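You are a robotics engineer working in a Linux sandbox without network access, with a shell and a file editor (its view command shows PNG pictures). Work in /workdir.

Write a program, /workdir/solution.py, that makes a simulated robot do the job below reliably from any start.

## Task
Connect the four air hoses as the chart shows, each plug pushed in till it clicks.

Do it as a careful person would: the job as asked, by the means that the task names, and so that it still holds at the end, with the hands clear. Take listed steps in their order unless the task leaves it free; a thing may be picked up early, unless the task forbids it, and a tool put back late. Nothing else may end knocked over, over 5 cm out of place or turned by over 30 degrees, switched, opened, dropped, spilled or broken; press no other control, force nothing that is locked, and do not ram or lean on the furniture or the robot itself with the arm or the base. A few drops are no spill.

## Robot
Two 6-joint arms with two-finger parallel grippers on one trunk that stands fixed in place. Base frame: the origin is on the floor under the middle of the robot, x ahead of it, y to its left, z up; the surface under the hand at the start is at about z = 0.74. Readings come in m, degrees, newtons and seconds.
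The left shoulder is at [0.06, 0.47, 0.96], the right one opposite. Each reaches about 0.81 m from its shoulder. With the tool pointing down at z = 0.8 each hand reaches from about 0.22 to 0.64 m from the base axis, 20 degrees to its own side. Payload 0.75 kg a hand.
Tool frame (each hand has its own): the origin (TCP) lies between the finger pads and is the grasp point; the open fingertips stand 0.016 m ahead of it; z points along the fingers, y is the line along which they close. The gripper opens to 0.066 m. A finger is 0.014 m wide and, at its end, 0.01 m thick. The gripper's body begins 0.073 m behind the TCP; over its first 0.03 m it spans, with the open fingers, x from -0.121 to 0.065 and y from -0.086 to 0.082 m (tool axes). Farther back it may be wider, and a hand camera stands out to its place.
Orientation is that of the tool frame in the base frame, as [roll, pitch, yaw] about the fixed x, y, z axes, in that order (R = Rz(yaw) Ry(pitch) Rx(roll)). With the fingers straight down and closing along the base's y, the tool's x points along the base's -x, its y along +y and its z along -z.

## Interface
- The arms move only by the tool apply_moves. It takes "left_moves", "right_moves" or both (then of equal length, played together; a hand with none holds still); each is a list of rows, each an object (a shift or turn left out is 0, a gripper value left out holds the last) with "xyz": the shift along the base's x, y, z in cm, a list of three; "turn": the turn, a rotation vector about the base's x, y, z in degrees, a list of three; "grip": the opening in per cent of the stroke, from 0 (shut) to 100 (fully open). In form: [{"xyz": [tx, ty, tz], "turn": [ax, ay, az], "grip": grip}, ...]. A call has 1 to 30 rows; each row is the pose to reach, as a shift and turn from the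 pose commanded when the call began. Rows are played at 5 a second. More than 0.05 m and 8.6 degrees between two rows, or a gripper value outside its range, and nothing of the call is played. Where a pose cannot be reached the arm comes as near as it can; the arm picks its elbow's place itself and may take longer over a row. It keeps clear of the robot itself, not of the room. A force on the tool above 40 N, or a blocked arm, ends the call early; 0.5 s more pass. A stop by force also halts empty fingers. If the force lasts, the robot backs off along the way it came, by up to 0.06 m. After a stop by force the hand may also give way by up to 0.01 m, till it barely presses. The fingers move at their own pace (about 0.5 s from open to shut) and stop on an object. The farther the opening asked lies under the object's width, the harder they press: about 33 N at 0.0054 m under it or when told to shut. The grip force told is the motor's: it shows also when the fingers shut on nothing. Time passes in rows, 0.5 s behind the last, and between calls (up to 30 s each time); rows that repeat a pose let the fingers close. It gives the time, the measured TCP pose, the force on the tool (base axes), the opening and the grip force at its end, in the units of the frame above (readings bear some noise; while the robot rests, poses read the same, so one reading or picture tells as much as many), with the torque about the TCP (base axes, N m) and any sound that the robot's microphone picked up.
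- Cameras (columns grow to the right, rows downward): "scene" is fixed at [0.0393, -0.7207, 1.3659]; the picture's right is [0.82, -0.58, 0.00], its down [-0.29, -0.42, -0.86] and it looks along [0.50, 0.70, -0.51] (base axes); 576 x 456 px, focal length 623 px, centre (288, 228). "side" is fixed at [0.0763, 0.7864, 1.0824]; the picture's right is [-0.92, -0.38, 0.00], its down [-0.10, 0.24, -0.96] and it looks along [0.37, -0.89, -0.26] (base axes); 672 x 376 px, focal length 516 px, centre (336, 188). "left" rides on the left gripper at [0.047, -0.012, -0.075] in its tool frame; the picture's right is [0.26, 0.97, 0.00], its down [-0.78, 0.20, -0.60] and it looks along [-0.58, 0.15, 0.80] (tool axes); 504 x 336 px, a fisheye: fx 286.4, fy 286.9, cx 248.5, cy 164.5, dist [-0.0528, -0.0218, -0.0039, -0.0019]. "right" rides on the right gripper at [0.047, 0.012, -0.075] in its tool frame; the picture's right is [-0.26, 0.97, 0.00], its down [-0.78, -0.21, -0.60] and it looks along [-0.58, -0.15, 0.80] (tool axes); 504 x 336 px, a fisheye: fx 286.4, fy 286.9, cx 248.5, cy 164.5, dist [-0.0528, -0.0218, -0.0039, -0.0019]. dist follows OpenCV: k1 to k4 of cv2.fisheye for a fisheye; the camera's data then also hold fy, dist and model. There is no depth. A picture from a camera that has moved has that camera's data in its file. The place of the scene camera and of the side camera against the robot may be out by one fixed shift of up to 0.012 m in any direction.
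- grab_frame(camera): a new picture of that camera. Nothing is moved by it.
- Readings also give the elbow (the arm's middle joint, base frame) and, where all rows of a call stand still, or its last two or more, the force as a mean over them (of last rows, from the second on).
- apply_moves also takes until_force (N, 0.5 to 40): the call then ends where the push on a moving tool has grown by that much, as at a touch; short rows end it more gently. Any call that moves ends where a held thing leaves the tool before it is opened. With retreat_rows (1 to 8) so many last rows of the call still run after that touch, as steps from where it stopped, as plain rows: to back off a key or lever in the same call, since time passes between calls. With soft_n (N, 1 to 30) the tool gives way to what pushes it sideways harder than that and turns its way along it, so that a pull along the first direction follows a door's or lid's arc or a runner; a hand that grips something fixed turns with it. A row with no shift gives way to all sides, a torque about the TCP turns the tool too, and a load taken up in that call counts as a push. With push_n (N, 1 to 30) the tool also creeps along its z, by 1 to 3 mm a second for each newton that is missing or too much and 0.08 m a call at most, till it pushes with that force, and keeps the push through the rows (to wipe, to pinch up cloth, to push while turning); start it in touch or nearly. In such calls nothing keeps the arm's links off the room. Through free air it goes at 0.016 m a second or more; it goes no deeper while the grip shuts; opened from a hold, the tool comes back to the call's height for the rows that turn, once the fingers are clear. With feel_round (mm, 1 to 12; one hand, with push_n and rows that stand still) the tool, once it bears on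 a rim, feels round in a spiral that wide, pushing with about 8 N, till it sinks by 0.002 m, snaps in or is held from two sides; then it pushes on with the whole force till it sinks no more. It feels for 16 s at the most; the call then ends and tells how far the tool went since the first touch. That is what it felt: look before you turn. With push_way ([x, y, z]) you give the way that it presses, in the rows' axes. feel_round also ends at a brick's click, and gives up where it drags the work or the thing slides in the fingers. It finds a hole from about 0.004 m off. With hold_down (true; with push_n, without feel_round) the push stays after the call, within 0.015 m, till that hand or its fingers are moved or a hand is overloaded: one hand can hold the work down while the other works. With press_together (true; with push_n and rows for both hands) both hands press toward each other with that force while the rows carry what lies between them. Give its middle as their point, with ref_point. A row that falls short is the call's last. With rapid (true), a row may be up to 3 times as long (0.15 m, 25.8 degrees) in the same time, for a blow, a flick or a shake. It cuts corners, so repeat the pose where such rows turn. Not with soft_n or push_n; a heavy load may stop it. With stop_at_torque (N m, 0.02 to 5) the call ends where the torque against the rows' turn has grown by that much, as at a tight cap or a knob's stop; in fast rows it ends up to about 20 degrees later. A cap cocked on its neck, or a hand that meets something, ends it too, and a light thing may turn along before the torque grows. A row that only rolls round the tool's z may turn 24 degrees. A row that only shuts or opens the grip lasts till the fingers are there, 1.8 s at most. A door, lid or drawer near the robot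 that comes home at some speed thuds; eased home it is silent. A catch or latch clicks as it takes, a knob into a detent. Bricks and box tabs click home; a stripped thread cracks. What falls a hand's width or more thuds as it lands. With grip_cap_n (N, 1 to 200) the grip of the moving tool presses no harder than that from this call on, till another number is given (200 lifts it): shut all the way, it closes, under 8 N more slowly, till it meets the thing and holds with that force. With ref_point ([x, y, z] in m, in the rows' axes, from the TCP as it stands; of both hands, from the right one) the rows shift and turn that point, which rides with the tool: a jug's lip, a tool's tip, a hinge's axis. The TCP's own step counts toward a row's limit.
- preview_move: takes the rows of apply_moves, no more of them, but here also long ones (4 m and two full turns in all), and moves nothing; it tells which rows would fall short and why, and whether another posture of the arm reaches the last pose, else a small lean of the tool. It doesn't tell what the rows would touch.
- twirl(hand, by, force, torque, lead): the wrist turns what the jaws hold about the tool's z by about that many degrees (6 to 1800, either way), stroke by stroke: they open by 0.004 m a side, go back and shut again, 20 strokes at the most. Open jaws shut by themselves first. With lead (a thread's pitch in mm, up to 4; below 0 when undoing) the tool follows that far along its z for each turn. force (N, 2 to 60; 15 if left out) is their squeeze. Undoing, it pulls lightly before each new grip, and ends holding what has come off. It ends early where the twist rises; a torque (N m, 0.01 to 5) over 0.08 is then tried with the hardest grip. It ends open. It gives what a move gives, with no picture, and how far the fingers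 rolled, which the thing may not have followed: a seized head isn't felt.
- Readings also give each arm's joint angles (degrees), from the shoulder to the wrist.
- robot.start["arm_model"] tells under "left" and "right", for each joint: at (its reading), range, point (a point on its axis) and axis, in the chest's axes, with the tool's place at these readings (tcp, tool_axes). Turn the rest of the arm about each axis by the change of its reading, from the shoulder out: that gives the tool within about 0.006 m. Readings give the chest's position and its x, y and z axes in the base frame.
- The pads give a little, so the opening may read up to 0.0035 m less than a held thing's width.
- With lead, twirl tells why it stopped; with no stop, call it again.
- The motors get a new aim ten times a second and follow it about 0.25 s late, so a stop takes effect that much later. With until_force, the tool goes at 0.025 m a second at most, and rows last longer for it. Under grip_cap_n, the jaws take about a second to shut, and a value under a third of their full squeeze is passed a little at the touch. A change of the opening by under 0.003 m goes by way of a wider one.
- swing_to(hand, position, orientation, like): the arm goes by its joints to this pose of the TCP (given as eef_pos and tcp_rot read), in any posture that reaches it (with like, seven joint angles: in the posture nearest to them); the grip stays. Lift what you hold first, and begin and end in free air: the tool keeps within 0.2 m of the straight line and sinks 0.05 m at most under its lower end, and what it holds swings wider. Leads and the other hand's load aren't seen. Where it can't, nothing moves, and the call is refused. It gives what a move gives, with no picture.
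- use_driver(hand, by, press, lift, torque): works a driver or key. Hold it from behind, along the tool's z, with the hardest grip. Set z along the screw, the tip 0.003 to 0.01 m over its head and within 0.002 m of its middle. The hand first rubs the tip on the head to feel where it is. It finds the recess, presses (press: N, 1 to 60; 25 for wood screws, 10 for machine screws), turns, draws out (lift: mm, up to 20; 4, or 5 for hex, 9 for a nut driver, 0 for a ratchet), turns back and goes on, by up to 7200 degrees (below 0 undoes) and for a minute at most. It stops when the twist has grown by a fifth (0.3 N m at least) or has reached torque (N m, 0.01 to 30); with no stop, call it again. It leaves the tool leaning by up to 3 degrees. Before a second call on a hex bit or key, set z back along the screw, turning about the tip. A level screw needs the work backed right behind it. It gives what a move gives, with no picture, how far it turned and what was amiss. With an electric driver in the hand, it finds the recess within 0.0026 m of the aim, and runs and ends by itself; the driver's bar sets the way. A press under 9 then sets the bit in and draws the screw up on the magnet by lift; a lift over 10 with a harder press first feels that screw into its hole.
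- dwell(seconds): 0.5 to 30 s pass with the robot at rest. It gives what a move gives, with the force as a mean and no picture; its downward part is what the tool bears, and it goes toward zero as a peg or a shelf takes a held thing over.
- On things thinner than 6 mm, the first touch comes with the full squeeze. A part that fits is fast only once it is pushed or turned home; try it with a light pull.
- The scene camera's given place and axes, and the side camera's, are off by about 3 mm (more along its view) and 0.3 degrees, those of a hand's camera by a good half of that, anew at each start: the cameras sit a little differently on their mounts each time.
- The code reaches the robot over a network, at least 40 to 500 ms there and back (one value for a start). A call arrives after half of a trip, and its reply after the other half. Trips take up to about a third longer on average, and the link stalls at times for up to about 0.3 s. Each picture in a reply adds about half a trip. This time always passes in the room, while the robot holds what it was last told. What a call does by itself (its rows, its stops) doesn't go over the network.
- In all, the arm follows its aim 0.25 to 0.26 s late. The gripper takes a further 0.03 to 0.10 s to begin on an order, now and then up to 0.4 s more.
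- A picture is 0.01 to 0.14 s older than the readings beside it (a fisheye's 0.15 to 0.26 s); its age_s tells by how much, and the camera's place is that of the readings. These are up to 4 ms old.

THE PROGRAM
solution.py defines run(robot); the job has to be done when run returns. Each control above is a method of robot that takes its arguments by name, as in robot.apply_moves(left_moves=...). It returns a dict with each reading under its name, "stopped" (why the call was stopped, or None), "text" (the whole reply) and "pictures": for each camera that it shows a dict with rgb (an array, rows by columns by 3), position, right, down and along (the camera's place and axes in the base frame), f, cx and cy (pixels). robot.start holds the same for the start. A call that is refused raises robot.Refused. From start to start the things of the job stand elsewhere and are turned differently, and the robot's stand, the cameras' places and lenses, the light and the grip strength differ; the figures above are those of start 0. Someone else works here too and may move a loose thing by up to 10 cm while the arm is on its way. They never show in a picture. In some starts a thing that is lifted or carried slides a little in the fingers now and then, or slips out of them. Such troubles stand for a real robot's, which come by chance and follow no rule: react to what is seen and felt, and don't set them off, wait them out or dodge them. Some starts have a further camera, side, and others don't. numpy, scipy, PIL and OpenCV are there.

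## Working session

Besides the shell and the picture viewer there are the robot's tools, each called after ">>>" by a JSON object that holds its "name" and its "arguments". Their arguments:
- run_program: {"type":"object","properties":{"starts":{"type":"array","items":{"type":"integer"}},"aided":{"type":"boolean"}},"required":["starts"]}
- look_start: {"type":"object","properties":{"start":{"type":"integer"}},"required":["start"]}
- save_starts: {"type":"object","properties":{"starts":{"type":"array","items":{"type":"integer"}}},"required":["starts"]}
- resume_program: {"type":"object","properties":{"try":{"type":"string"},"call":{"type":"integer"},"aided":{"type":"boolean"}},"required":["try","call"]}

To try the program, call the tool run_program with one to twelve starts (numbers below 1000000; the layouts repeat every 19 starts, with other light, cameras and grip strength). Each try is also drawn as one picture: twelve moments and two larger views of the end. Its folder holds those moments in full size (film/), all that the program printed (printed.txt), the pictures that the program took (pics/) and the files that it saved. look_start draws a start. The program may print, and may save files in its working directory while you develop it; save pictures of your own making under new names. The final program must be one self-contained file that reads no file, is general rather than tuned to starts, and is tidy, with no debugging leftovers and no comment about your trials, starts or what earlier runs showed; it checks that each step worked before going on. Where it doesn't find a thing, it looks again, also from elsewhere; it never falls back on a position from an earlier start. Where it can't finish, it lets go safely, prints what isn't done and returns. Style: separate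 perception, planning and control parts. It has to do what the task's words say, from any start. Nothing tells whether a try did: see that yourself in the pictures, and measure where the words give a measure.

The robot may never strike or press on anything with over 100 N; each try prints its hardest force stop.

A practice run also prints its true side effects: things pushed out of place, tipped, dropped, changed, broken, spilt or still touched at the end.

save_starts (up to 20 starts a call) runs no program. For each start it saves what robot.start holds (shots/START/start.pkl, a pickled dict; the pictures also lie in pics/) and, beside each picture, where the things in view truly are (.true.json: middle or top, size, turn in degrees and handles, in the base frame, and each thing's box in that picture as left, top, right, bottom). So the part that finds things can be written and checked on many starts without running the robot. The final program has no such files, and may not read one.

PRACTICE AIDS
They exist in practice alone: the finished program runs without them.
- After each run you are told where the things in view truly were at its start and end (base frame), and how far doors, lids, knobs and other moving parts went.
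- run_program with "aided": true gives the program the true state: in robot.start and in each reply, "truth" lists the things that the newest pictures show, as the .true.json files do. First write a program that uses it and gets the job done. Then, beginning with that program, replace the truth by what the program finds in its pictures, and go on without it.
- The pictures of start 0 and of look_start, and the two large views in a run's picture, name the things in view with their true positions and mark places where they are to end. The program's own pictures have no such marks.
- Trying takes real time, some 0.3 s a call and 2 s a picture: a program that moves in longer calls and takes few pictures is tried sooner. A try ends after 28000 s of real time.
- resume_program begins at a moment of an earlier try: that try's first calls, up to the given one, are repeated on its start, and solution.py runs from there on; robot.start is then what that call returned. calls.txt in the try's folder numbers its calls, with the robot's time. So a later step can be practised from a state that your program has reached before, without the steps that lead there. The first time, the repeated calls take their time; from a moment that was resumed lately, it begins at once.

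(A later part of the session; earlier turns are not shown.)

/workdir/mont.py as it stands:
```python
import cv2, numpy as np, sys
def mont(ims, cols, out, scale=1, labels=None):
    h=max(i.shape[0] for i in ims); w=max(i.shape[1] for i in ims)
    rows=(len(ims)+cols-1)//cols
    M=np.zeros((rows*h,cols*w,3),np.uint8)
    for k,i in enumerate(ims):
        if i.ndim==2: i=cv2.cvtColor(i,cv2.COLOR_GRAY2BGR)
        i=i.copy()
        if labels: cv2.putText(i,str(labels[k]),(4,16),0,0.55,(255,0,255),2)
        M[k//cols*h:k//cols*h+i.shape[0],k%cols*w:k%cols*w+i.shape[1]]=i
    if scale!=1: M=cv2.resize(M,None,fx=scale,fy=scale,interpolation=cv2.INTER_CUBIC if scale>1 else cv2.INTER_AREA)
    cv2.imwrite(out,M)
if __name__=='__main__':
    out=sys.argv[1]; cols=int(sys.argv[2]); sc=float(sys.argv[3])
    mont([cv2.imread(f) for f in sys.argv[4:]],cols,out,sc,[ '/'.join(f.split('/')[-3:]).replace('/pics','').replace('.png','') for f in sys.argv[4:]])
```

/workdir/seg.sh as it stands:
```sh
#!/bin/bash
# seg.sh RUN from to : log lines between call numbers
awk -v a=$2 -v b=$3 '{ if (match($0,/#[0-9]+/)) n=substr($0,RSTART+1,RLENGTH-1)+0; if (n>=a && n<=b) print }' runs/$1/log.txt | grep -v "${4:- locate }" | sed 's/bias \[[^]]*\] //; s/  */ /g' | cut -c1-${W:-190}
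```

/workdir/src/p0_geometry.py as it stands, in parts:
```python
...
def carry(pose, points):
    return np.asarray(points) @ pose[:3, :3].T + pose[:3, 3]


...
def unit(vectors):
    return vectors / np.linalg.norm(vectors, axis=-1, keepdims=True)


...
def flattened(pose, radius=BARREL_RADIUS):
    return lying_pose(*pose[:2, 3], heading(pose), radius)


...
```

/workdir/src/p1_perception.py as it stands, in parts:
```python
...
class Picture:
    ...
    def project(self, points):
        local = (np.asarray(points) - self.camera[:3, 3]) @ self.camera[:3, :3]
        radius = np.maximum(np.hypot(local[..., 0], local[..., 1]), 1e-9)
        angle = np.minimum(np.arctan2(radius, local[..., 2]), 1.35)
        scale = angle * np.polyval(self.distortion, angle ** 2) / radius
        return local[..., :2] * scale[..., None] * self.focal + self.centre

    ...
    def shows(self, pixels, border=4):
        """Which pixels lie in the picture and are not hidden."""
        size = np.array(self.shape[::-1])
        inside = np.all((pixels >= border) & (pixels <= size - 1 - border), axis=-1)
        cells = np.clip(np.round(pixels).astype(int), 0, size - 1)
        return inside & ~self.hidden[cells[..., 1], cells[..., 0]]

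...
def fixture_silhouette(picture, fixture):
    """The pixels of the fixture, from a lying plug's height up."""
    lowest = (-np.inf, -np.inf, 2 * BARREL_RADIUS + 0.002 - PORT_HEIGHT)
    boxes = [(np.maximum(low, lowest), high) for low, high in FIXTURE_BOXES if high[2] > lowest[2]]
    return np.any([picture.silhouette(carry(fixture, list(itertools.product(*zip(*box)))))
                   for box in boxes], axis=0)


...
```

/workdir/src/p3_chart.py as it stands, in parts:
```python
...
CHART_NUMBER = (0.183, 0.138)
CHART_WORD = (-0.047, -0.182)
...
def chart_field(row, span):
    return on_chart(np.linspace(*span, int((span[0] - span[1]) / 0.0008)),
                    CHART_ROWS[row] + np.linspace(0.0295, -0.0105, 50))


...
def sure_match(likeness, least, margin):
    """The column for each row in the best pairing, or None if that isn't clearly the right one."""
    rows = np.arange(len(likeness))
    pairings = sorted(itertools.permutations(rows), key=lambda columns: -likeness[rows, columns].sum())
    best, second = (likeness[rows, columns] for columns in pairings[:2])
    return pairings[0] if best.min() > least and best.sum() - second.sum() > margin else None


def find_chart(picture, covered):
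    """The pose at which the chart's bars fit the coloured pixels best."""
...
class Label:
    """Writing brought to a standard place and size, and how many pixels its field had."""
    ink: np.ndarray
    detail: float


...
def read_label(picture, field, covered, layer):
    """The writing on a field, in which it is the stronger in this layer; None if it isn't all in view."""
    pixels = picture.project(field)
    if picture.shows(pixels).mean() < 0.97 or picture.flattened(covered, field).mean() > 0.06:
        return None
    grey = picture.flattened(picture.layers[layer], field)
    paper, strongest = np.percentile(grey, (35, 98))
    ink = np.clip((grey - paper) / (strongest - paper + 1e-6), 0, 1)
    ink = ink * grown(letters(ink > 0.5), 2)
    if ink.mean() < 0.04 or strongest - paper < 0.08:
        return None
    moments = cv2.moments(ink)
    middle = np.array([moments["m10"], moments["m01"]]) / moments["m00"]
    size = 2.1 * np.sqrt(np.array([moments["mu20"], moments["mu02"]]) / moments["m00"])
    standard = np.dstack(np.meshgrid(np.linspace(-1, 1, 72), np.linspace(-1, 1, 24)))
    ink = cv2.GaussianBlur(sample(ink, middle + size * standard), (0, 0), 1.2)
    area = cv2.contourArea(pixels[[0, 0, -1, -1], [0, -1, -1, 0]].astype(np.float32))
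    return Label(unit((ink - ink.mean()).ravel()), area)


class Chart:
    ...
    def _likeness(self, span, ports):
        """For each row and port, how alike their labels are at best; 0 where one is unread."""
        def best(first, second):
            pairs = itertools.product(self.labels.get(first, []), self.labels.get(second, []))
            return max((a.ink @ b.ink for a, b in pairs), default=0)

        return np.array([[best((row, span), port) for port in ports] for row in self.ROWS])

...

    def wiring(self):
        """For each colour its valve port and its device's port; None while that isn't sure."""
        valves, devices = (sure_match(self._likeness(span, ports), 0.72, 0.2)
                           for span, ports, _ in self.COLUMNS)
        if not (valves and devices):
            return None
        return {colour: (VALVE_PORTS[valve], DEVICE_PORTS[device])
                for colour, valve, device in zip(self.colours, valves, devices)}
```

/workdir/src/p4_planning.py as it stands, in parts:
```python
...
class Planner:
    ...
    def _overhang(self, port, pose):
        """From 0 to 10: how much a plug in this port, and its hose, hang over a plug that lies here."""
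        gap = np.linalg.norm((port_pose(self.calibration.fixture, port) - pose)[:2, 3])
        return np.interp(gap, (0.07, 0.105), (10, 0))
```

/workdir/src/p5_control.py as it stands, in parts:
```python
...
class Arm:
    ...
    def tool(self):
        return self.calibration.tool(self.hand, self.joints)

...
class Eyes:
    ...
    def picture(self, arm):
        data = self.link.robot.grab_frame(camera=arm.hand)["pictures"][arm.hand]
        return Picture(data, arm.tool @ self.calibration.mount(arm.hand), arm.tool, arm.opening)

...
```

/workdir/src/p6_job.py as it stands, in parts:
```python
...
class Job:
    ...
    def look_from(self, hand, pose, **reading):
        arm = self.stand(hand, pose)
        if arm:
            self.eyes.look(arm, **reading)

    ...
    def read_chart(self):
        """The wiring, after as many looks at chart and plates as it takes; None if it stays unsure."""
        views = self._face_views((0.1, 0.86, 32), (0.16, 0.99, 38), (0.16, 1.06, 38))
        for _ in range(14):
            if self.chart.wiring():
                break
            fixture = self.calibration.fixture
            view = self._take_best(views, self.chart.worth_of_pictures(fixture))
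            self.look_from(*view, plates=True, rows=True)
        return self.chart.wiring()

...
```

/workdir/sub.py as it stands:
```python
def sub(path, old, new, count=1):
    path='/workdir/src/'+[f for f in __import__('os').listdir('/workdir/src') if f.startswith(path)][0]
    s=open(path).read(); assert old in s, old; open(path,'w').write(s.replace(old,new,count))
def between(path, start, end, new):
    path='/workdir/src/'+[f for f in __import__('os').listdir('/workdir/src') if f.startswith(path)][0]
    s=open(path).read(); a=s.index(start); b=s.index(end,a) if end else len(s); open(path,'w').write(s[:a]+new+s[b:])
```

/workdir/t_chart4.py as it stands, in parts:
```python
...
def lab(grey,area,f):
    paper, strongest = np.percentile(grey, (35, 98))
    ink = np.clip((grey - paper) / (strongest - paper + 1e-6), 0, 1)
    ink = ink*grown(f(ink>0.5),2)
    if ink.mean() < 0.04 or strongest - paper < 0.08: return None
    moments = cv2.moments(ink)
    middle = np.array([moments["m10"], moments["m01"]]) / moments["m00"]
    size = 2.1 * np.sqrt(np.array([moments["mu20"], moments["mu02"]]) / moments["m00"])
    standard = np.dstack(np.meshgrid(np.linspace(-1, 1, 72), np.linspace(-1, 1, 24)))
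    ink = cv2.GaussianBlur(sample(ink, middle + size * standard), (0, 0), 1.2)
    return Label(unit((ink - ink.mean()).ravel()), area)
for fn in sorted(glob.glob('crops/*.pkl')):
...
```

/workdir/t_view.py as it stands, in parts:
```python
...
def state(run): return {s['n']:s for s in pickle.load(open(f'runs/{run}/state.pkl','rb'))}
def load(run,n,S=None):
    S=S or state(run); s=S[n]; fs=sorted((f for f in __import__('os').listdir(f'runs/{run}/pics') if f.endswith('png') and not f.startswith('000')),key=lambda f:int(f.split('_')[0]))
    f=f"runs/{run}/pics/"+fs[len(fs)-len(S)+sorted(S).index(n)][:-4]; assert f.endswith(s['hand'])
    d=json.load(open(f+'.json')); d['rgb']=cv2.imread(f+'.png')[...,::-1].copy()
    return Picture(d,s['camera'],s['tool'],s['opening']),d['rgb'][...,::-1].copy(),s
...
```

```bash
cd /workdir && tail -n 30 runs/017_start55/log.txt | grep -v "^    *[~^]*$" | cut -c1-170 | tail -n 22; for r in 50 56 53; do grep -A4 "^CHART" runs/017_start$r/log.txt; done; grep "'chart'" runs/017_start50/log.txt | sed 's/plugs.*(.chart., array//' | tr -s ' ' | tr '\n' ' '; echo;  grep "'chart'" runs/017_start56/log.txt | sed 's/plugs.*(.chart., array//' | tr -s ' ' | tr '\n' ' '
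```

```text
  File "solution.py", line 2295, in free_hand
    laid_down = self.hands.set_aside(arm)
  File "solution.py", line 2003, in set_aside
    spot = None if arm.hold.doubtful else self.planner.best_spot(arm.hold, shunned)
  File "solution.py", line 2373, in g
    t = time.process_time(); r = f(*a, **k)
  File "solution.py", line 1501, in best_spot
    for cost, *place in self._spots(hold):
  File "solution.py", line 1542, in _spots
    + 0.2 * sum(self._overhang(other.port, spot) for other in others)
  File "solution.py", line 1542, in <genexpr>
    + 0.2 * sum(self._overhang(other.port, spot) for other in others)
  File "solution.py", line 1642, in _overhang
    gap = np.linalg.norm((port_pose(self.calibration.fixture, port) - pose)[:2, 3])
  File "solution.py", line 153, in port_pose
    return fixture @ frame(turn(X, roll), (depth - PLUG_TIP, PORT_Y[port], 0))
  File "solution.py", line 79, in frame
    pose[:3, :3], pose[:3, 3] = rotation, position
ValueError: setting an array element with a sequence. The requested array would exceed the maximum number of dimension of 1.

cpu {'route': 1, 'follow': 1, 'picture': 2, 'locate': 4, 'look': 23, '_take_best': 2, 'read_chart': 6, 'survey': 5, 'best_grasp': 5, 'best_spot': 2, 'next_step': 3, '_reg
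CHART #61 None 
 [[1.   0.75 0.88 0.75 0.47 0.52 0.99 0.63]
 [0.72 1.   0.78 0.64 0.54 0.7  0.68 0.96]
 [0.78 0.78 1.   0.69 0.99 0.37 0.52 0.46]
 [0.68 0.56 0.6  1.   0.   0.   0.   0.  ]]
CHART #62 None 
 [[1.   0.76 0.89 0.84 0.49 0.53 1.   0.6 ]
 [0.81 0.97 0.78 0.73 0.51 0.74 0.65 0.93]
 [0.86 0.78 0.98 0.75 0.98 0.4  0.61 0.46]
 [0.67 0.61 0.64 1.   0.   0.   0.   0.  ]]
CHART #58 {'yellow': (2, 6), 'green': (3, 7), 'blue': (4, 0), 'red': (5, 1)} 
 [[0.99 0.73 0.86 0.84 0.53 0.52 0.97 0.65]
 [0.75 0.99 0.79 0.65 0.57 0.7  0.68 0.97]
 [0.77 0.76 0.99 0.73 0.99 0.38 0.54 0.51]
 [0.67 0.53 0.61 0.99 0.53 0.96 0.56 0.68]]
 #5 ([0.7 , 0.06]), 5)  #7 ([0.7 , 0.06]), 8)  #9 ([0.7 , 0.06]), 9)  #11 ([0.7 , 0.06]), 9)  #13 ([0.7 , 0.06]), 9)  #15 ([0.7 , 0.06]), 9)  #17 ([0.7 , 0.06]), 9)  #20 ([0.7 , 0.06]), 9)  #22 ([0.7 , 0.06]), 9)  #24 ([0.7 , 0.06]), 9)  #26 ([0.7 , 0.06]), 9)  #28 ([0.7 , 0.06]), 9)  #30 ([0.7 , 0.06]), 9)  #32 ([0.7 , 0.06]), 9)  #35 ([0.73, 0.07]), 13)  #37 ([0.73, 0.07]), 15)  #39 ([0.73, 0.07]), 15)  #41 ([0.73, 0.07]), 15)  #43 ([0.73, 0.07]), 15)  #45 ([0.73, 0.07]), 15)  #47 ([0.73, 0.07]), 15)  #49 ([0.73, 0.07]), 15)  #51 ([0.73, 0.07]), 15)  #53 ([0.73, 0.07]), 15)  #55 ([0.73, 0.07]), 15)  #57 ([0.73, 0.08]), 15)  #59 ([0.73, 0.08]), 15)  #61 ([0.73, 0.08]), 15) 
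 #5 ([0.74, 0. ]), 4)  #7 ([0.74, 0. ]), 4)  #9 ([0.74, 0. ]), 5)  #11 ([0.74, 0. ]), 5)  #13 ([0.74, 0. ]), 7)  #15 ([0.74, 0. ]), 7)  #17 ([0.74, 0. ]), 7)  #20 ([0.74, 0. ]), 8)  #22 ([0.74, 0. ]), 8)  #24 ([0.74, 0. ]), 8)  #26 ([0.74, 0. ]), 8)  #28 ([0.74, 0. ]), 8)  #30 ([0.74, 0. ]), 8)  #32 ([0.74, 0. ]), 8)  #35 ([0.74, 0. ]), 8)  #37 ([ 0.67, -0.15]), 9)  #40 ([ 0.67, -0.15]), 13)  #42 ([ 0.67, -0.16]), 15)  #44 ([ 0.68, -0.16]), 15)  #46 ([ 0.67, -0.16]), 15)  #48 ([ 0.67, -0.16]), 15)  #50 ([ 0.67, -0.16]), 15)  #52 ([ 0.67, -0.15]), 15)  #54 ([ 0.67, -0.16]), 15)  #56 ([ 0.67, -0.16]), 15)  #58 ([ 0.67, -0.15]), 15)  #60 ([ 0.67, -0.15]), 15)  #62 ([ 0.67, -0.15]), 15) 
```

```bash
cd /workdir && export OMP_NUM_THREADS=1; (python3 t_chart3.py 017_start50 017_start53 & python3 t_chart3.py 017_start56 017_start40; wait); cat > t_chart5.py <<'E'
from t_rec import *
from mont import mont
exec(open('t_chart4.py').read().split('for fn in')[0])
ims=[];L=[]
for a in sys.argv[1:]:
    run,keys=a.split(':'); C=pickle.load(open(f'crops/{run}.pkl','rb'))
    for k in keys.split(','):
        name=int(k) if k.isdigit() else (int(k[1]),CHART_WORD if k[0]=='w' else CHART_NUMBER)
        v=sorted([c for c in C if c[0]==name],key=lambda c:-c[2])[:6]
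        for i in range(6):
            im=np.zeros((120,180,3),np.uint8)
            if i<len(v):
                _,g,d=v[i]; l=lab(g,d,letters); g=(g-g.min())/(np.ptp(g)+1e-6); im[:64]=cv2.resize((g*255).astype(np.uint8),(180,64))[...,None]
                if l: k2=l.ink.reshape(24,72); im[64:]=cv2.resize(((k2-k2.min())/np.ptp(k2)*255).astype(np.uint8),(180,56))[...,None]
                L.append(f'{run[-2:]} {k} {d:.0f}')
            else: L.append('')
            ims.append(im)
mont(ims,6,'v/a.png',1,L)
E
```

```text
(no output)
```

```bash
cd /workdir && python3 t_chart5.py 017_start50:w3 017_start56:w3 017_start53:w3 017_start40:w3; cp v/a.png v/b.png; cat > t_chart6.py <<'E'
from t_view import *
ims=[];lab=[]
for a in sys.argv[1:]:
    run,ns=a.split(':'); S=state(run)
    for n in map(int,ns.split(',')):
        pic,im,s=load(run,n,S); fx=s['fixture']; cov=pic.hidden|fixture_silhouette(pic,fx); pose=find_chart(pic,cov)
        cs,_=cv2.findContours(cov.astype(np.uint8),cv2.RETR_LIST,1); cv2.drawContours(im,cs,-1,(255,255,0),1)
        f=carry(pose,chart_field(3,CHART_WORD)); u=pic.project(f)[[0,0,-1,-1],[0,-1,-1,0]]; cv2.polylines(im,[u.astype(np.int32)],True,(255,0,255),1)
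        ims.append(im); lab.append('%s#%d cov %.2f show %.2f z%.2f'%(run[-2:],n,pic.flattened(cov,f).mean(),pic.shows(pic.project(f)).mean(),pic.tool[2,3]))
mont(ims,3,'v/a.png',1,lab)
E
python3 t_chart6.py 017_start50:35,37,45 017_start56:40,42,48
```

```text
(no output)
```

View /workdir/v/a.png

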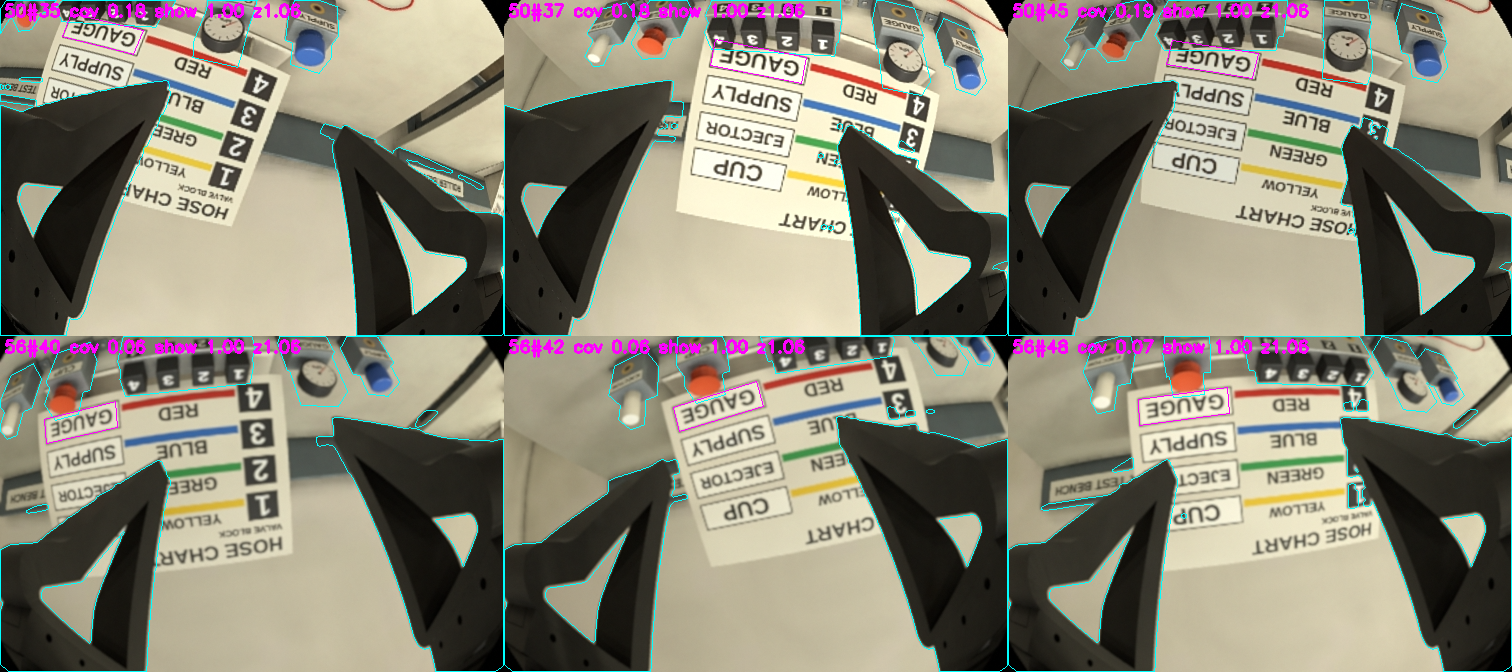

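View /workdir/v/b.png

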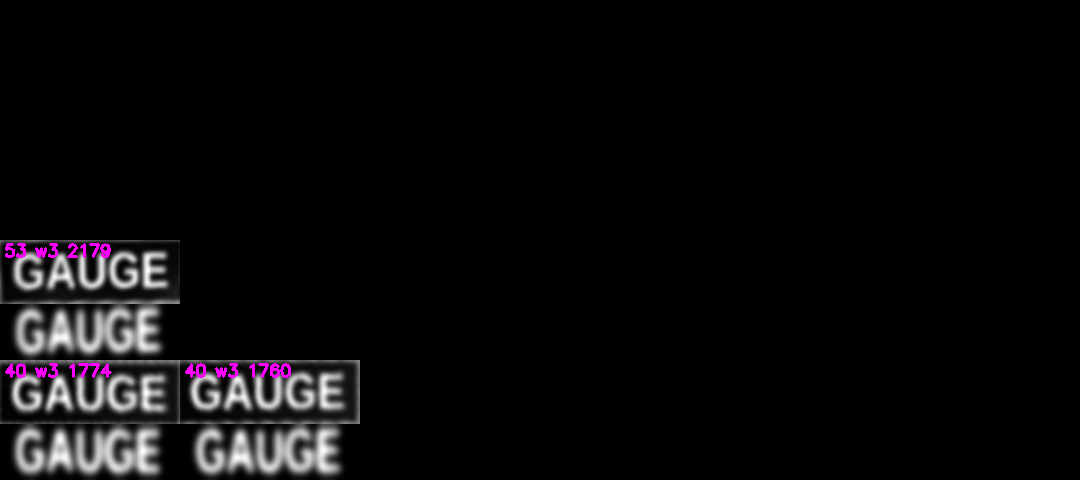

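```bash
cd /workdir && python3 - <<'E'
from sub import *
sub('p3', '''    if picture.shows(pixels).mean() < 0.97 or picture.flattened(covered, field).mean() > 0.06:
        return None''', '''    uncovered = 1 - picture.flattened(covered, field).mean()
    if picture.shows(pixels).mean() < 0.97 or uncovered < 0.75:
        return None''')
sub('p3', "return Label(unit((ink - ink.mean()).ravel()), area)", "return Label(unit((ink - ink.mean()).ravel()), area * uncovered ** 3)")
sub('p3', "and how many pixels its field had.", "and how well its field showed.")
sub('p3', '''    def wiring(self):
        """For each colour its valve port and its device's port; None while that isn't sure."""
        valves, devices = (sure_match(self._likeness(span, ports), 0.72, 0.2)
                           for span, ports, _ in self.COLUMNS)
''', '''    def wiring(self, by_elimination=False):
        """For each colour its valve port and its device's port; None while that isn't sure.
        By elimination, one row of a column may be unread."""
        demands = (-1, 0.12) if by_elimination else (0.72, 0.2)
        valves, devices = (sure_match(self._likeness(span, ports), *demands) for span, ports, _ in self.COLUMNS)
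''')
sub('p6', "(0.16, 0.99, 38), (0.16, 1.06, 38))", "(0.16, 0.99, 38), (0.16, 1.06, 38), (0.08, 1.08, 32))")
sub('p6', '''            self.look_from(*view, plates=True, rows=True)
        return self.chart.wiring()''', '''            self.look_from(*view, plates=True, rows=True)
        return self.chart.wiring(by_elimination=True)''')
sub('p4', "sum(self._overhang(other.port, spot) for other in others)", "sum(self._overhang(other.port, spot) for other in others if other.port is not None)")
E
grep -n "\.port" src/p[2456]*.py | grep -v "step.plug.port\|approach.port\|self.port\|earlier.port" | cut -c1-170; W=200 ./seg.sh 017_start55 48 66 | grep -v "^ #.. l t="
```

```text
src/p2_plugs.py:245:        self.loose = [plug for plug in self.loose if plug.port != port]
src/p4_planning.py:267:        approach = self.approach(hold.hand, hold.plug.port, hold.pose, tight)
src/p4_planning.py:303:        hand_over = self.HAND_OVER_COST + 2 * self.laid_down.count(plug.port)
src/p4_planning.py:306:            approach = self.approach(hand, plug.port, usual_hold(lean))
src/p4_planning.py:366:        target = port_pose(self.calibration.fixture, plug.port)
src/p4_planning.py:378:                    + 0.2 * sum(self._overhang(other.port, spot) for other in others if other.port is not None)
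src/p4_planning.py:395:                length, way = np.linalg.norm(chord[:2]), np.sign(PORT_Y[plug.port] - PORT_Y[port])
src/p4_planning.py:425:            free = sorted(set(ports) - set(self.bench.home) - {plug.port for plug in plugs})
src/p4_planning.py:426:            plugs = [plug for plug in plugs if plug.port is None]
src/p4_planning.py:429:                plug.port = port
src/p4_planning.py:435:            return self._patience(plug) - 10 * (plug.port == self.handed_over)
src/p4_planning.py:472:        return (25 * (self.calibration.fixture[0, 3] - plug.pose[0, 3]) + 4 * (plug.port in VALVE_PORTS)
src/p4_planning.py:473:                + min(4, 30 * covered) + sum(self._overhang(plug.port, other.pose) for other in others)
src/p4_planning.py:474:                + 1.5 * tries.count(plug.port) - 6 * at_risk)
src/p5_control.py:457:        hand, approach = self.planner.strongest_approach(plug.port)
src/p6_job.py:155:        if distance(arm.tool, port_pose(self.calibration.fixture, plug.port)) < 0.07:
src/p6_job.py:156:            self.check_ports(arm, {plug.port: plug.colour}, 0.003)
src/p6_job.py:166:        self.pressed_again.append(plug.port)
src/p6_job.py:171:            self.bench.seat(plug.port, plug.colour)
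 #49 grip 0.0383 0.0381 F [-2.9 4.1 3.8] (0.4014 0.0927 0.7668) yaw 154.4 pitch -28.2
 #52 plugs r1 0.392 0.095 0.748 -119 l2.5; y2 0.327 -0.196 0.748 66 l1.8; y6 0.378 -0.219 0.748 65 l1.5; g3 0.347 -0.045 0.748 64 l1.4; b4 0.314 0.111 0.748 -62 l2.2; b0 0.364 0.138 0.748 -62 l1.5 
 #53 plugs r1 0.403 0.100 0.748 156 l0.0; y2 0.325 -0.195 0.748 65 l2.5; y6 0.375 -0.219 0.748 64 l2.4; g7 0.395 -0.070 0.748 64 l1.4; g3 0.347 -0.045 0.748 64 l2.0 
 #55 plugs r1 0.392 0.094 0.748 -117 l1.0; g7 0.396 -0.069 0.748 63 l2.2; b0 0.363 0.136 0.748 -61 l2.5 
 #57 plugs r1 0.391 0.094 0.748 -118 l2.0; y2 0.325 -0.195 0.748 65 l1.8; y6 0.375 -0.219 0.748 64 l1.8; g3 0.346 -0.045 0.748 64 l2.3; g7 0.396 -0.069 0.748 64 l2.3; b4 0.313 0.109 0.748 -62 l2.5; b0
STEP #57 ('red', 1, '(0.3909 0.0936 0.7476) yaw -117.8 pitch -0.3', 'left barrel 0.024 (16, -7, 0) cost 1.9 direct 1')
 known r1 0.391 0.094 0.748 -118 l2.0; y6 0.375 -0.219 0.748 64 l1.8; g7 0.396 -0.069 0.748 64 l2.3; g3 0.346 -0.045 0.748 64 l2.3; y2 0.325 -0.195 0.748 65 l1.8; b4 0.313 0.109 0.748 -62 l2.5; b0 0.3
 #59 plugs r1 0.392 0.094 0.749 -118 l2.5; r 0.411 0.087 0.749 -123 l1.0; y2 0.327 -0.198 0.748 64 l1.6; y6 0.378 -0.220 0.748 65 l1.5; g3 0.347 -0.046 0.748 64 l1.8; g7 0.397 -0.072 0.748 65 l1.5; b0
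 #61 plugs r1 0.392 0.095 0.748 -118 l2.5; r 0.411 0.088 0.748 -123 l2.0; g3 0.347 -0.044 0.748 65 l2.4; b0 0.363 0.137 0.748 -61 l2.0 
 REGARD left barrel's ends 0.037 (28, 0, 90) cost 8.0 direct 0 (0.3916 0.0949 0.7481) yaw -117.8 pitch -0.2 grip (0.3916 0.0949 0.7481) yaw -117.8 pitch -0.2
 #63 plugs r1 0.392 0.095 0.748 -118 l1.9; r 0.413 0.088 0.747 -122 l1.6; g3 0.347 -0.044 0.748 65 l1.7; b0 0.363 0.137 0.748 -62 l2.2 
 REGARD left barrel's ends 0.037 (28, 0, 90) cost 8.0 direct 0 (0.3919 0.0948 0.7483) yaw -117.9 pitch 0.3 grip (0.3919 0.0948 0.7483) yaw -117.9 pitch 0.3
 #65 grip 0 0.027 F [-3. 4.7 6. ] (0.3856 0.0982 0.7668) yaw 152.3 pitch -28.4
 #66 held [ 0.92 0.68 20.24] lean -19.1 yaw -57.3 firm False snared False w 0.027
!! ~^^^^^^^^^^^^^^^^^^^^^^^^^^^^^^^^^^^^^^^^^^^^^^^^^^^^
 File "solution.py", line 79, in frame
 pose[:3, :3], pose[:3, 3] = rotation, position
 ~~~~^^^^^^^
ValueError: setting an array element with a sequence. The requested array would exceed the maximum number of dimension of 1.

Traceback (most recent call last):
 File "solution.py", line 2421, in run
 try: _run(_Rec(robot))
 ~~~~^^^^^^^^^^^^^
 File "solution.py", line 2343, in run
 Job(robot).run()
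 ~~~~~~~~~~~~~~^^
 File "solution.py", line 2337, in run
 self.connect(self.chart.wiring())
 ~~~~~~~~~~~~^^^^^^^^^^^^^^^^^^^^^
 File "solution.py", line 2321, in connect
 self.work(step)
 ~~~~~~~~~^^^^^^
 File "solution.py", line 2273, in work
 self.planner.note(step, not worked, self.free_hand(arm))
 ~~~~~~~~~~~~~~^^^^^
 File "solution.py", line 2295, in free_hand
 laid_down = self.hands.set_aside(arm)
 File "solution.py", line 2003, in set_aside
 spot = None if arm.hold.doubtful else self.planner.best_spot(arm.hold, shunned)
 ~~~~~~~~~~~~~~~~~~~~~~^^^^^^^^^^^^^^^^^^^
 File "solution.py", line 2373, in g
 t = time.process_time(); r = f(*a, **k)
 ~^^^^^^^^^
 File "solution.py", line 1501, in best_spot
 for cost, *place in self._spots(hold):
 ~~~~~~~~~~~^^^^^^
 File "solution.py", line 1542, in _spots
 + 0.2 * sum(self._overhang(other.port, spot) for other in others)
 ~~~^^^^^^^^^^^^^^^^^^^^^^^^^^^^^^^^^^^^^^^^^^^^^^^^^^^^^^
 File "solution.py", line 1542, in <genexpr>
 + 0.2 * sum(self._overhang(other.port, spot) for other in others)
 ~~~~~~~~~~~~~~^^^^^^^^^^^^^^^^^^
 File "solution.py", line 1642, in _overhang
 gap = np.linalg.norm((port_pose(self.calibration.fixture, port) - pose)[:2, 3])
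 ~~~~~~~~~^^^^^^^^^^^^^^^^^^^^^^^^^^^^^^^^
 File "solution.py", line 153, in port_pose
 return fixture @ frame(turn(X, roll), (depth - PLUG_TIP, PORT_Y[port], 0))
 ~~~~~^^^^^^^^^^^^^^^^^^^^^^^^^^^^^^^^^^^^^^^^^^^^^^^^^^^^
 File "solution.py", line 79, in frame
 pose[:3, :3], pose[:3, 3] = rotation, position
 ~~~~^^^^^^^
ValueError: setting an array element with a sequence. The requested array would exceed the maximum number of dimension of 1.

cpu {'route': 1, 'follow': 1, 'picture': 2, 'locate': 4, 'look': 23, '_take_best': 2, 'read_chart': 6, 'survey': 5, 'best_grasp': 5, 'best_spot': 2, 'next_step': 3, '_regard': 8, 'grip': 0, 'look_at_h
```

View /workdir/runs/017_start40/film.png

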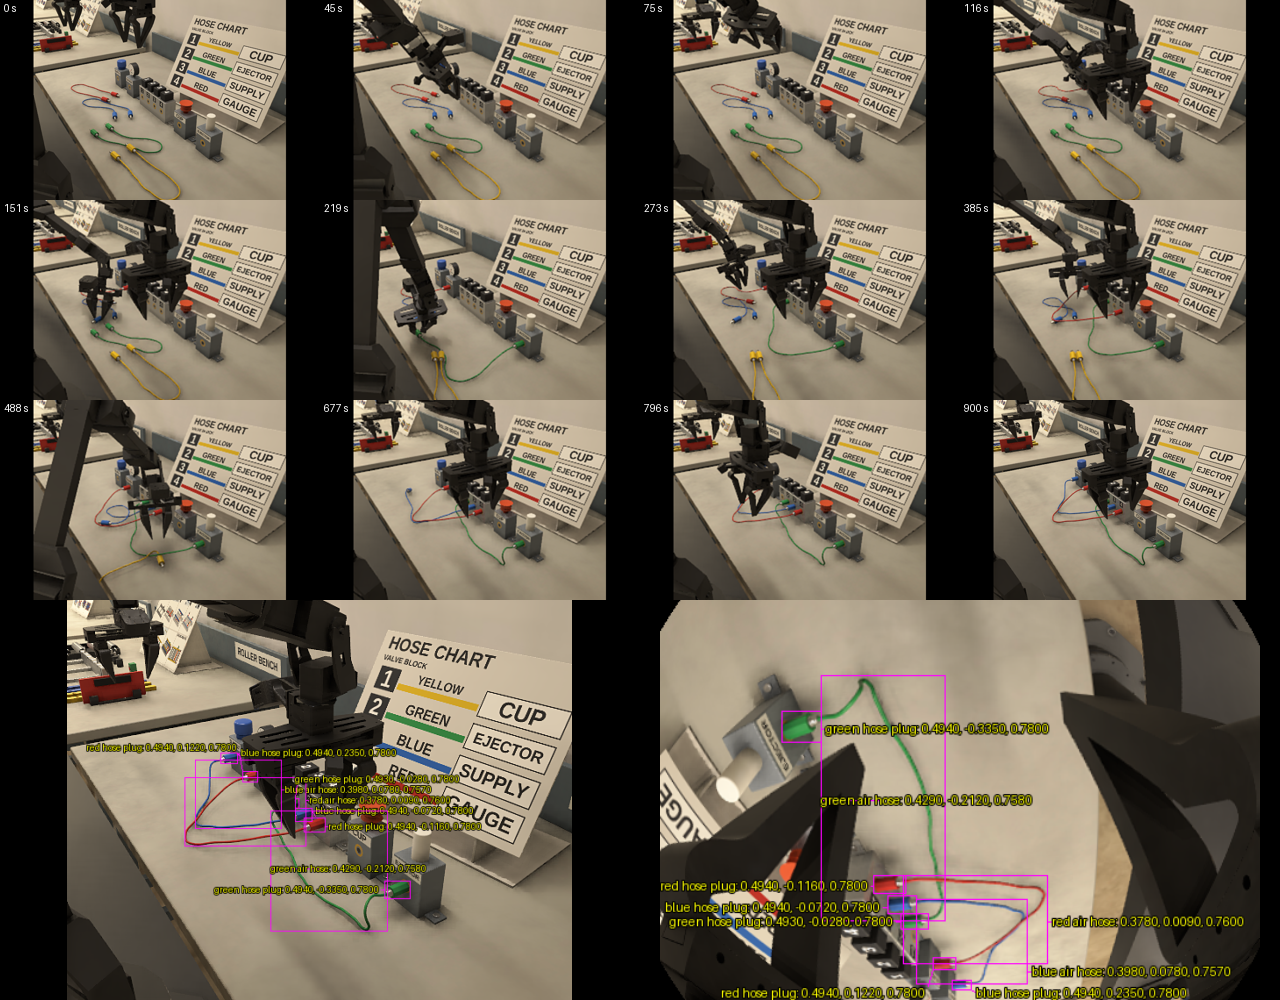

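```bash
cd /workdir && wc -l src/*.py && cat src/p6_job.py
```

```text
    84 src/dev.py
   246 src/p0_geometry.py
   367 src/p1_perception.py
   359 src/p2_plugs.py
   194 src/p3_chart.py
   481 src/p4_planning.py
   475 src/p5_control.py
   223 src/p6_job.py
  2429 total
# ======================================================================================
# Job
# ======================================================================================

OVERVIEWS = ((0.33, 0.05, 0.94, 0, 36), (0.33, -0.04, 0.94, 0, 30), (0.33, 0.15, 0.94, 0, 36),
             (0.37, 0.05, 0.93, 0, 32), (0.3, 0.05, 0.92, 0, 42))
LOOK_OUTS = (Hands.PARKED, (0.34, 0.2, 0.95, -85, 0), (0.34, 0.12, 0.95, 80, 0),
             (0.34, 0.3, 0.95, 80, 0), (0.24, 0.12, 0.98, 0, -5), (0.25, 0.3, 0.97, 0, -5),
             (0.26, 0.02, 0.96, 0, 0), (0.32, 0.06, 0.94, 0, 12), (0.32, 0.2, 0.94, 0, 12),
             (0.32, 0.34, 0.94, 0, 12))
MOST_STEPS = 40


def calibration_poses(hand, fixture):
    """Poses that show the fixture's face from near by and from several sides."""
    side = SIDE[hand]
    for back, y, z, yaw, lean, roll in ((0.15, 0.14, 0.93, 0, 32, 0), (0.11, 0.12, 0.86, 30, 30, 0),
                                        (0.12, 0.1, 0.85, -75, 25, 15), (0.09, 0.17, 0.85, -40, 25, -10),
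                                        (0.08, 0.06, 0.84, 0, 30, -15), (0.09, 0.27, 0.84, 0, 32, 5)):
        place = (fixture[0, 3] - back, side * max(0.02, y + side * fixture[1, 3]), z)
        yield frame(tool_axes(*np.radians([side * yaw, lean, side * roll])), place)


class Job:
    def __init__(self, robot):
        self.link = Link(robot)
        start = robot.start
        chest = frame(nearest_rotation(np.array(start["chest axes"]).T), start["chest position"])
        chains = {hand: Chain(start["arm_model"][hand], chest) for hand in HANDS}
        mounts = {}
        for hand in HANDS:
            data = start["pictures"][hand]
            axes = nearest_rotation(np.array([data["right"], data["down"], data["along"]]).T)
            mounts[hand] = inverse(self.link.read_pose(hand)) @ frame(axes, data["position"])
        self.calibration, self.chart, self.bench = Calibration(chains, mounts), Chart(), Bench()
        self.planner = Planner(self.calibration, self.bench)
        self.eyes = Eyes(self.link, self.calibration, self.chart, self.bench)
        self.hands = Hands(self.link, self.calibration, self.planner, self.eyes)
        self.pressed_again, self.tugged = [], []

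    # --- looking ---

    def stand(self, hand, pose):
        """The arm, brought to this pose with open fingers; None if it doesn't get there."""
        arm = self.hands.arms[hand]
        twist = twist_between(arm.tool, pose)
        if np.linalg.norm(twist[:3]) < 0.02 and np.linalg.norm(twist[3:]) < 0.15:
            return arm
        if self._is_free(hand, pose) and attempt(
                lambda: self.hands.go(self.hands.take_turn(hand), pose, FULL_OPENING)):
            return arm
        return None

    def _is_free(self, hand, pose):
        return self.planner.reaches(hand, pose) and self.planner.clearance(pose, FULL_OPENING) > 0.025

    def look_from(self, hand, pose, **reading):
        arm = self.stand(hand, pose)
        if arm:
            self.eyes.look(arm, **reading)

    def _views(self, places):
        views = [(hand, look_out(hand, *place)) for hand in HANDS for place in places]
        return [view for view in views if self._is_free(*view)]

    def _face_views(self, *stands):
        """Views toward the fixture from all along it; a stand is distance, height and lean."""
        return self._views([(self.calibration.fixture[0, 3] - back, y, z, yaw, lean)
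                            for back, z, lean in stands
                            for y in np.arange(-0.08, 0.4, 0.04) for yaw in (0, -20)])

    def _take_best(self, views, worth):
        """Take out the view whose picture is worth the most, less the effort of getting there."""
        def promise(view):
            hand, pose = view
            other = self.hands.arms[other_hand(hand)]
            effort = distance(self.hands.arms[hand].tool, pose)
            if effort > 0.02:
                effort += distance(other.tool, look_out(other.hand, *Hands.PARKED))
            return worth(self.eyes.imagine(hand, pose)) - effort

        return views.pop(np.argmax([promise(view) for view in views]))

    def calibrate(self, hand):
        """Look at the fixture from several sides; returns whether it was seen often enough."""
        for place in OVERVIEWS:
            self.look_from(hand, look_out(hand, *place), plates=True, rows=True)
            if self.calibration.count(hand):
                break
        for _ in range(2):
            for pose in calibration_poses(hand, self.calibration.fixture):
                if self.calibration.count(hand):
                    self.look_from(hand, pose, plates=True)
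            if self.calibration.count(hand) >= 4:
                return True
        return False

    def read_chart(self):
        """The wiring, after as many looks at chart and plates as it takes; None if it stays unsure."""
        views = self._face_views((0.1, 0.86, 32), (0.16, 0.99, 38), (0.16, 1.06, 38), (0.08, 1.08, 32))
        for _ in range(14):
            if self.chart.wiring():
                break
            fixture = self.calibration.fixture
            view = self._take_best(views, self.chart.worth_of_pictures(fixture))
            self.look_from(*view, plates=True, rows=True)
        return self.chart.wiring(by_elimination=True)

    def survey(self, most_views):
        """Look over the table until all loose plugs are seen."""
        views = self._views(LOOK_OUTS)
        for _ in range(min(most_views, len(views))):
            if self.bench.accounted_for():
                return
            self.look_from(*self._take_best(views, self.bench.worth_of_pictures(self.calibration.fixture)))

    def inspect(self, colours):
        """Look at all of these ports and note which of them hold their plugs."""
        views, unseen = self._face_views((0.1, 0.89, 26)), dict(colours)
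        for _ in range(8):
            if not unseen:
                return
            arm = self.stand(*self._take_best(views, lambda picture: sum(
                shows_port(picture, self.calibration.fixture, port) for port in unseen)))
            for port in self.check_ports(arm, unseen, 0.0014) if arm else ():
                del unseen[port]

    def check_ports(self, arm, colours, slack):
        """Note which of these ports hold their plugs; returns the ports that were in view.

        A plug is pushed again if it wasn't heard to click, may have been pulled at since, or seems
        short of home by more than slack.
        """
        depths = self.eyes.look_at_ports(arm, colours)
        for port, depth in depths.items():
            self.bench.home.pop(port, None)
            pushes, settled = self.pressed_again.count(port), port in self.hands.clicked - self.hands.strained
            if depth is None:
                self.hands.clicked.discard(port)
            elif pushes > 2 or settled and NIPPLE_LENGTH - depth < slack * (1 + pushes):
                self.bench.seat(port, colours[port])
            else:
                self.press_again(Plug(colours[port], port_pose(self.calibration.fixture, port, depth),
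                                      1.5, 0.0, port))
        return list(depths)

    # --- working ---

    def work(self, step):
        """Take a plug and put it into its port or, if this hand can't, lay it down for a better grasp."""
        arm, plug = self.hands.arms[step.grasp.hand], step.plug
        worked = attempt(lambda: self._plug_in(arm, step))
        self.planner.note(step, not worked, self.free_hand(arm))
        self.bench.disturb()
        if distance(arm.tool, port_pose(self.calibration.fixture, plug.port)) < 0.07:
            self.check_ports(arm, {plug.port: plug.colour}, 0.003)

    def _plug_in(self, arm, step):
        self.hands.pick(step)
        if self.hands.insert(arm, step.grasp.direct):
            self.bench.seat(step.plug.port, step.plug.colour)
        elif step.grasp.direct or arm.hold.doubtful:
            raise Setback(f"the {step.plug.colour} plug can't be put in as it is held")

    def press_again(self, plug):
        self.pressed_again.append(plug.port)
        attempt(lambda: self.hands.press_seated(plug))
        if any([self.free_hand(arm) for arm in self.hands.arms.values()]):
            self.bench.loose.append(plug)
        else:
            self.bench.seat(plug.port, plug.colour)

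    def free_hand(self, arm):
        """Open the hand and draw it back; returns whether it first had to lay a plug down."""
        laid_down = self.hands.set_aside(arm)
        if not laid_down:
            attempt(lambda: self.hands.let_go(arm))
        return laid_down

    def last_resort(self, wiring, colours):
        """Look everything over; a step for what is still to do, if need be a tug at its hose, or None."""
        self.inspect(colours)
        self.bench.disturb()
        self.survey(2 * len(LOOK_OUTS))
        step = self.planner.next_step(wiring)
        for port in sorted(set(colours) - set(self.bench.home), key=self.tugged.count):
            if step is None and self.tugged.count(port) < 3:
                self.tugged.append(port)
                step = self.planner.tug(colours[port], port)
        return step

    def connect(self, wiring):
        """Work plug by plug until an inspection finds all of them home, or nothing more can be done."""
        colours = {port: colour for colour, ports in wiring.items() for port in ports}
        for _ in range(MOST_STEPS):
            self.survey(4)
            step = self.planner.next_step(wiring) or self.last_resort(wiring, colours)
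            if step is None:
                break
            pops = self.link.pops
            self.work(step)
            if self.link.pops > pops:
                self.inspect(dict(self.bench.home))
        for port, colour in colours.items():
            if port not in self.bench.home:
                print(f"Not done: a {colour} plug isn't in port {port + 1} from the left.")
            elif port not in self.hands.clicked:
                print(f"Not sure: the {colour} plug in port {port + 1} from the left wasn't heard to click.")

    def run(self):
        unready = [hand for hand in HANDS if not self.calibrate(hand)]
        if not all(self.calibrate(hand) for hand in unready):
            print("Not done: no hose is connected, as the valve block and the devices weren't found.")
        elif not self.read_chart():
            print("Not done: no hose is connected, as the chart couldn't be read.")
        else:
            self.connect(self.chart.wiring())
        for hand in HANDS:
            attempt(lambda: self.hands.park(hand))


def run(robot):
    Job(robot).run()
```

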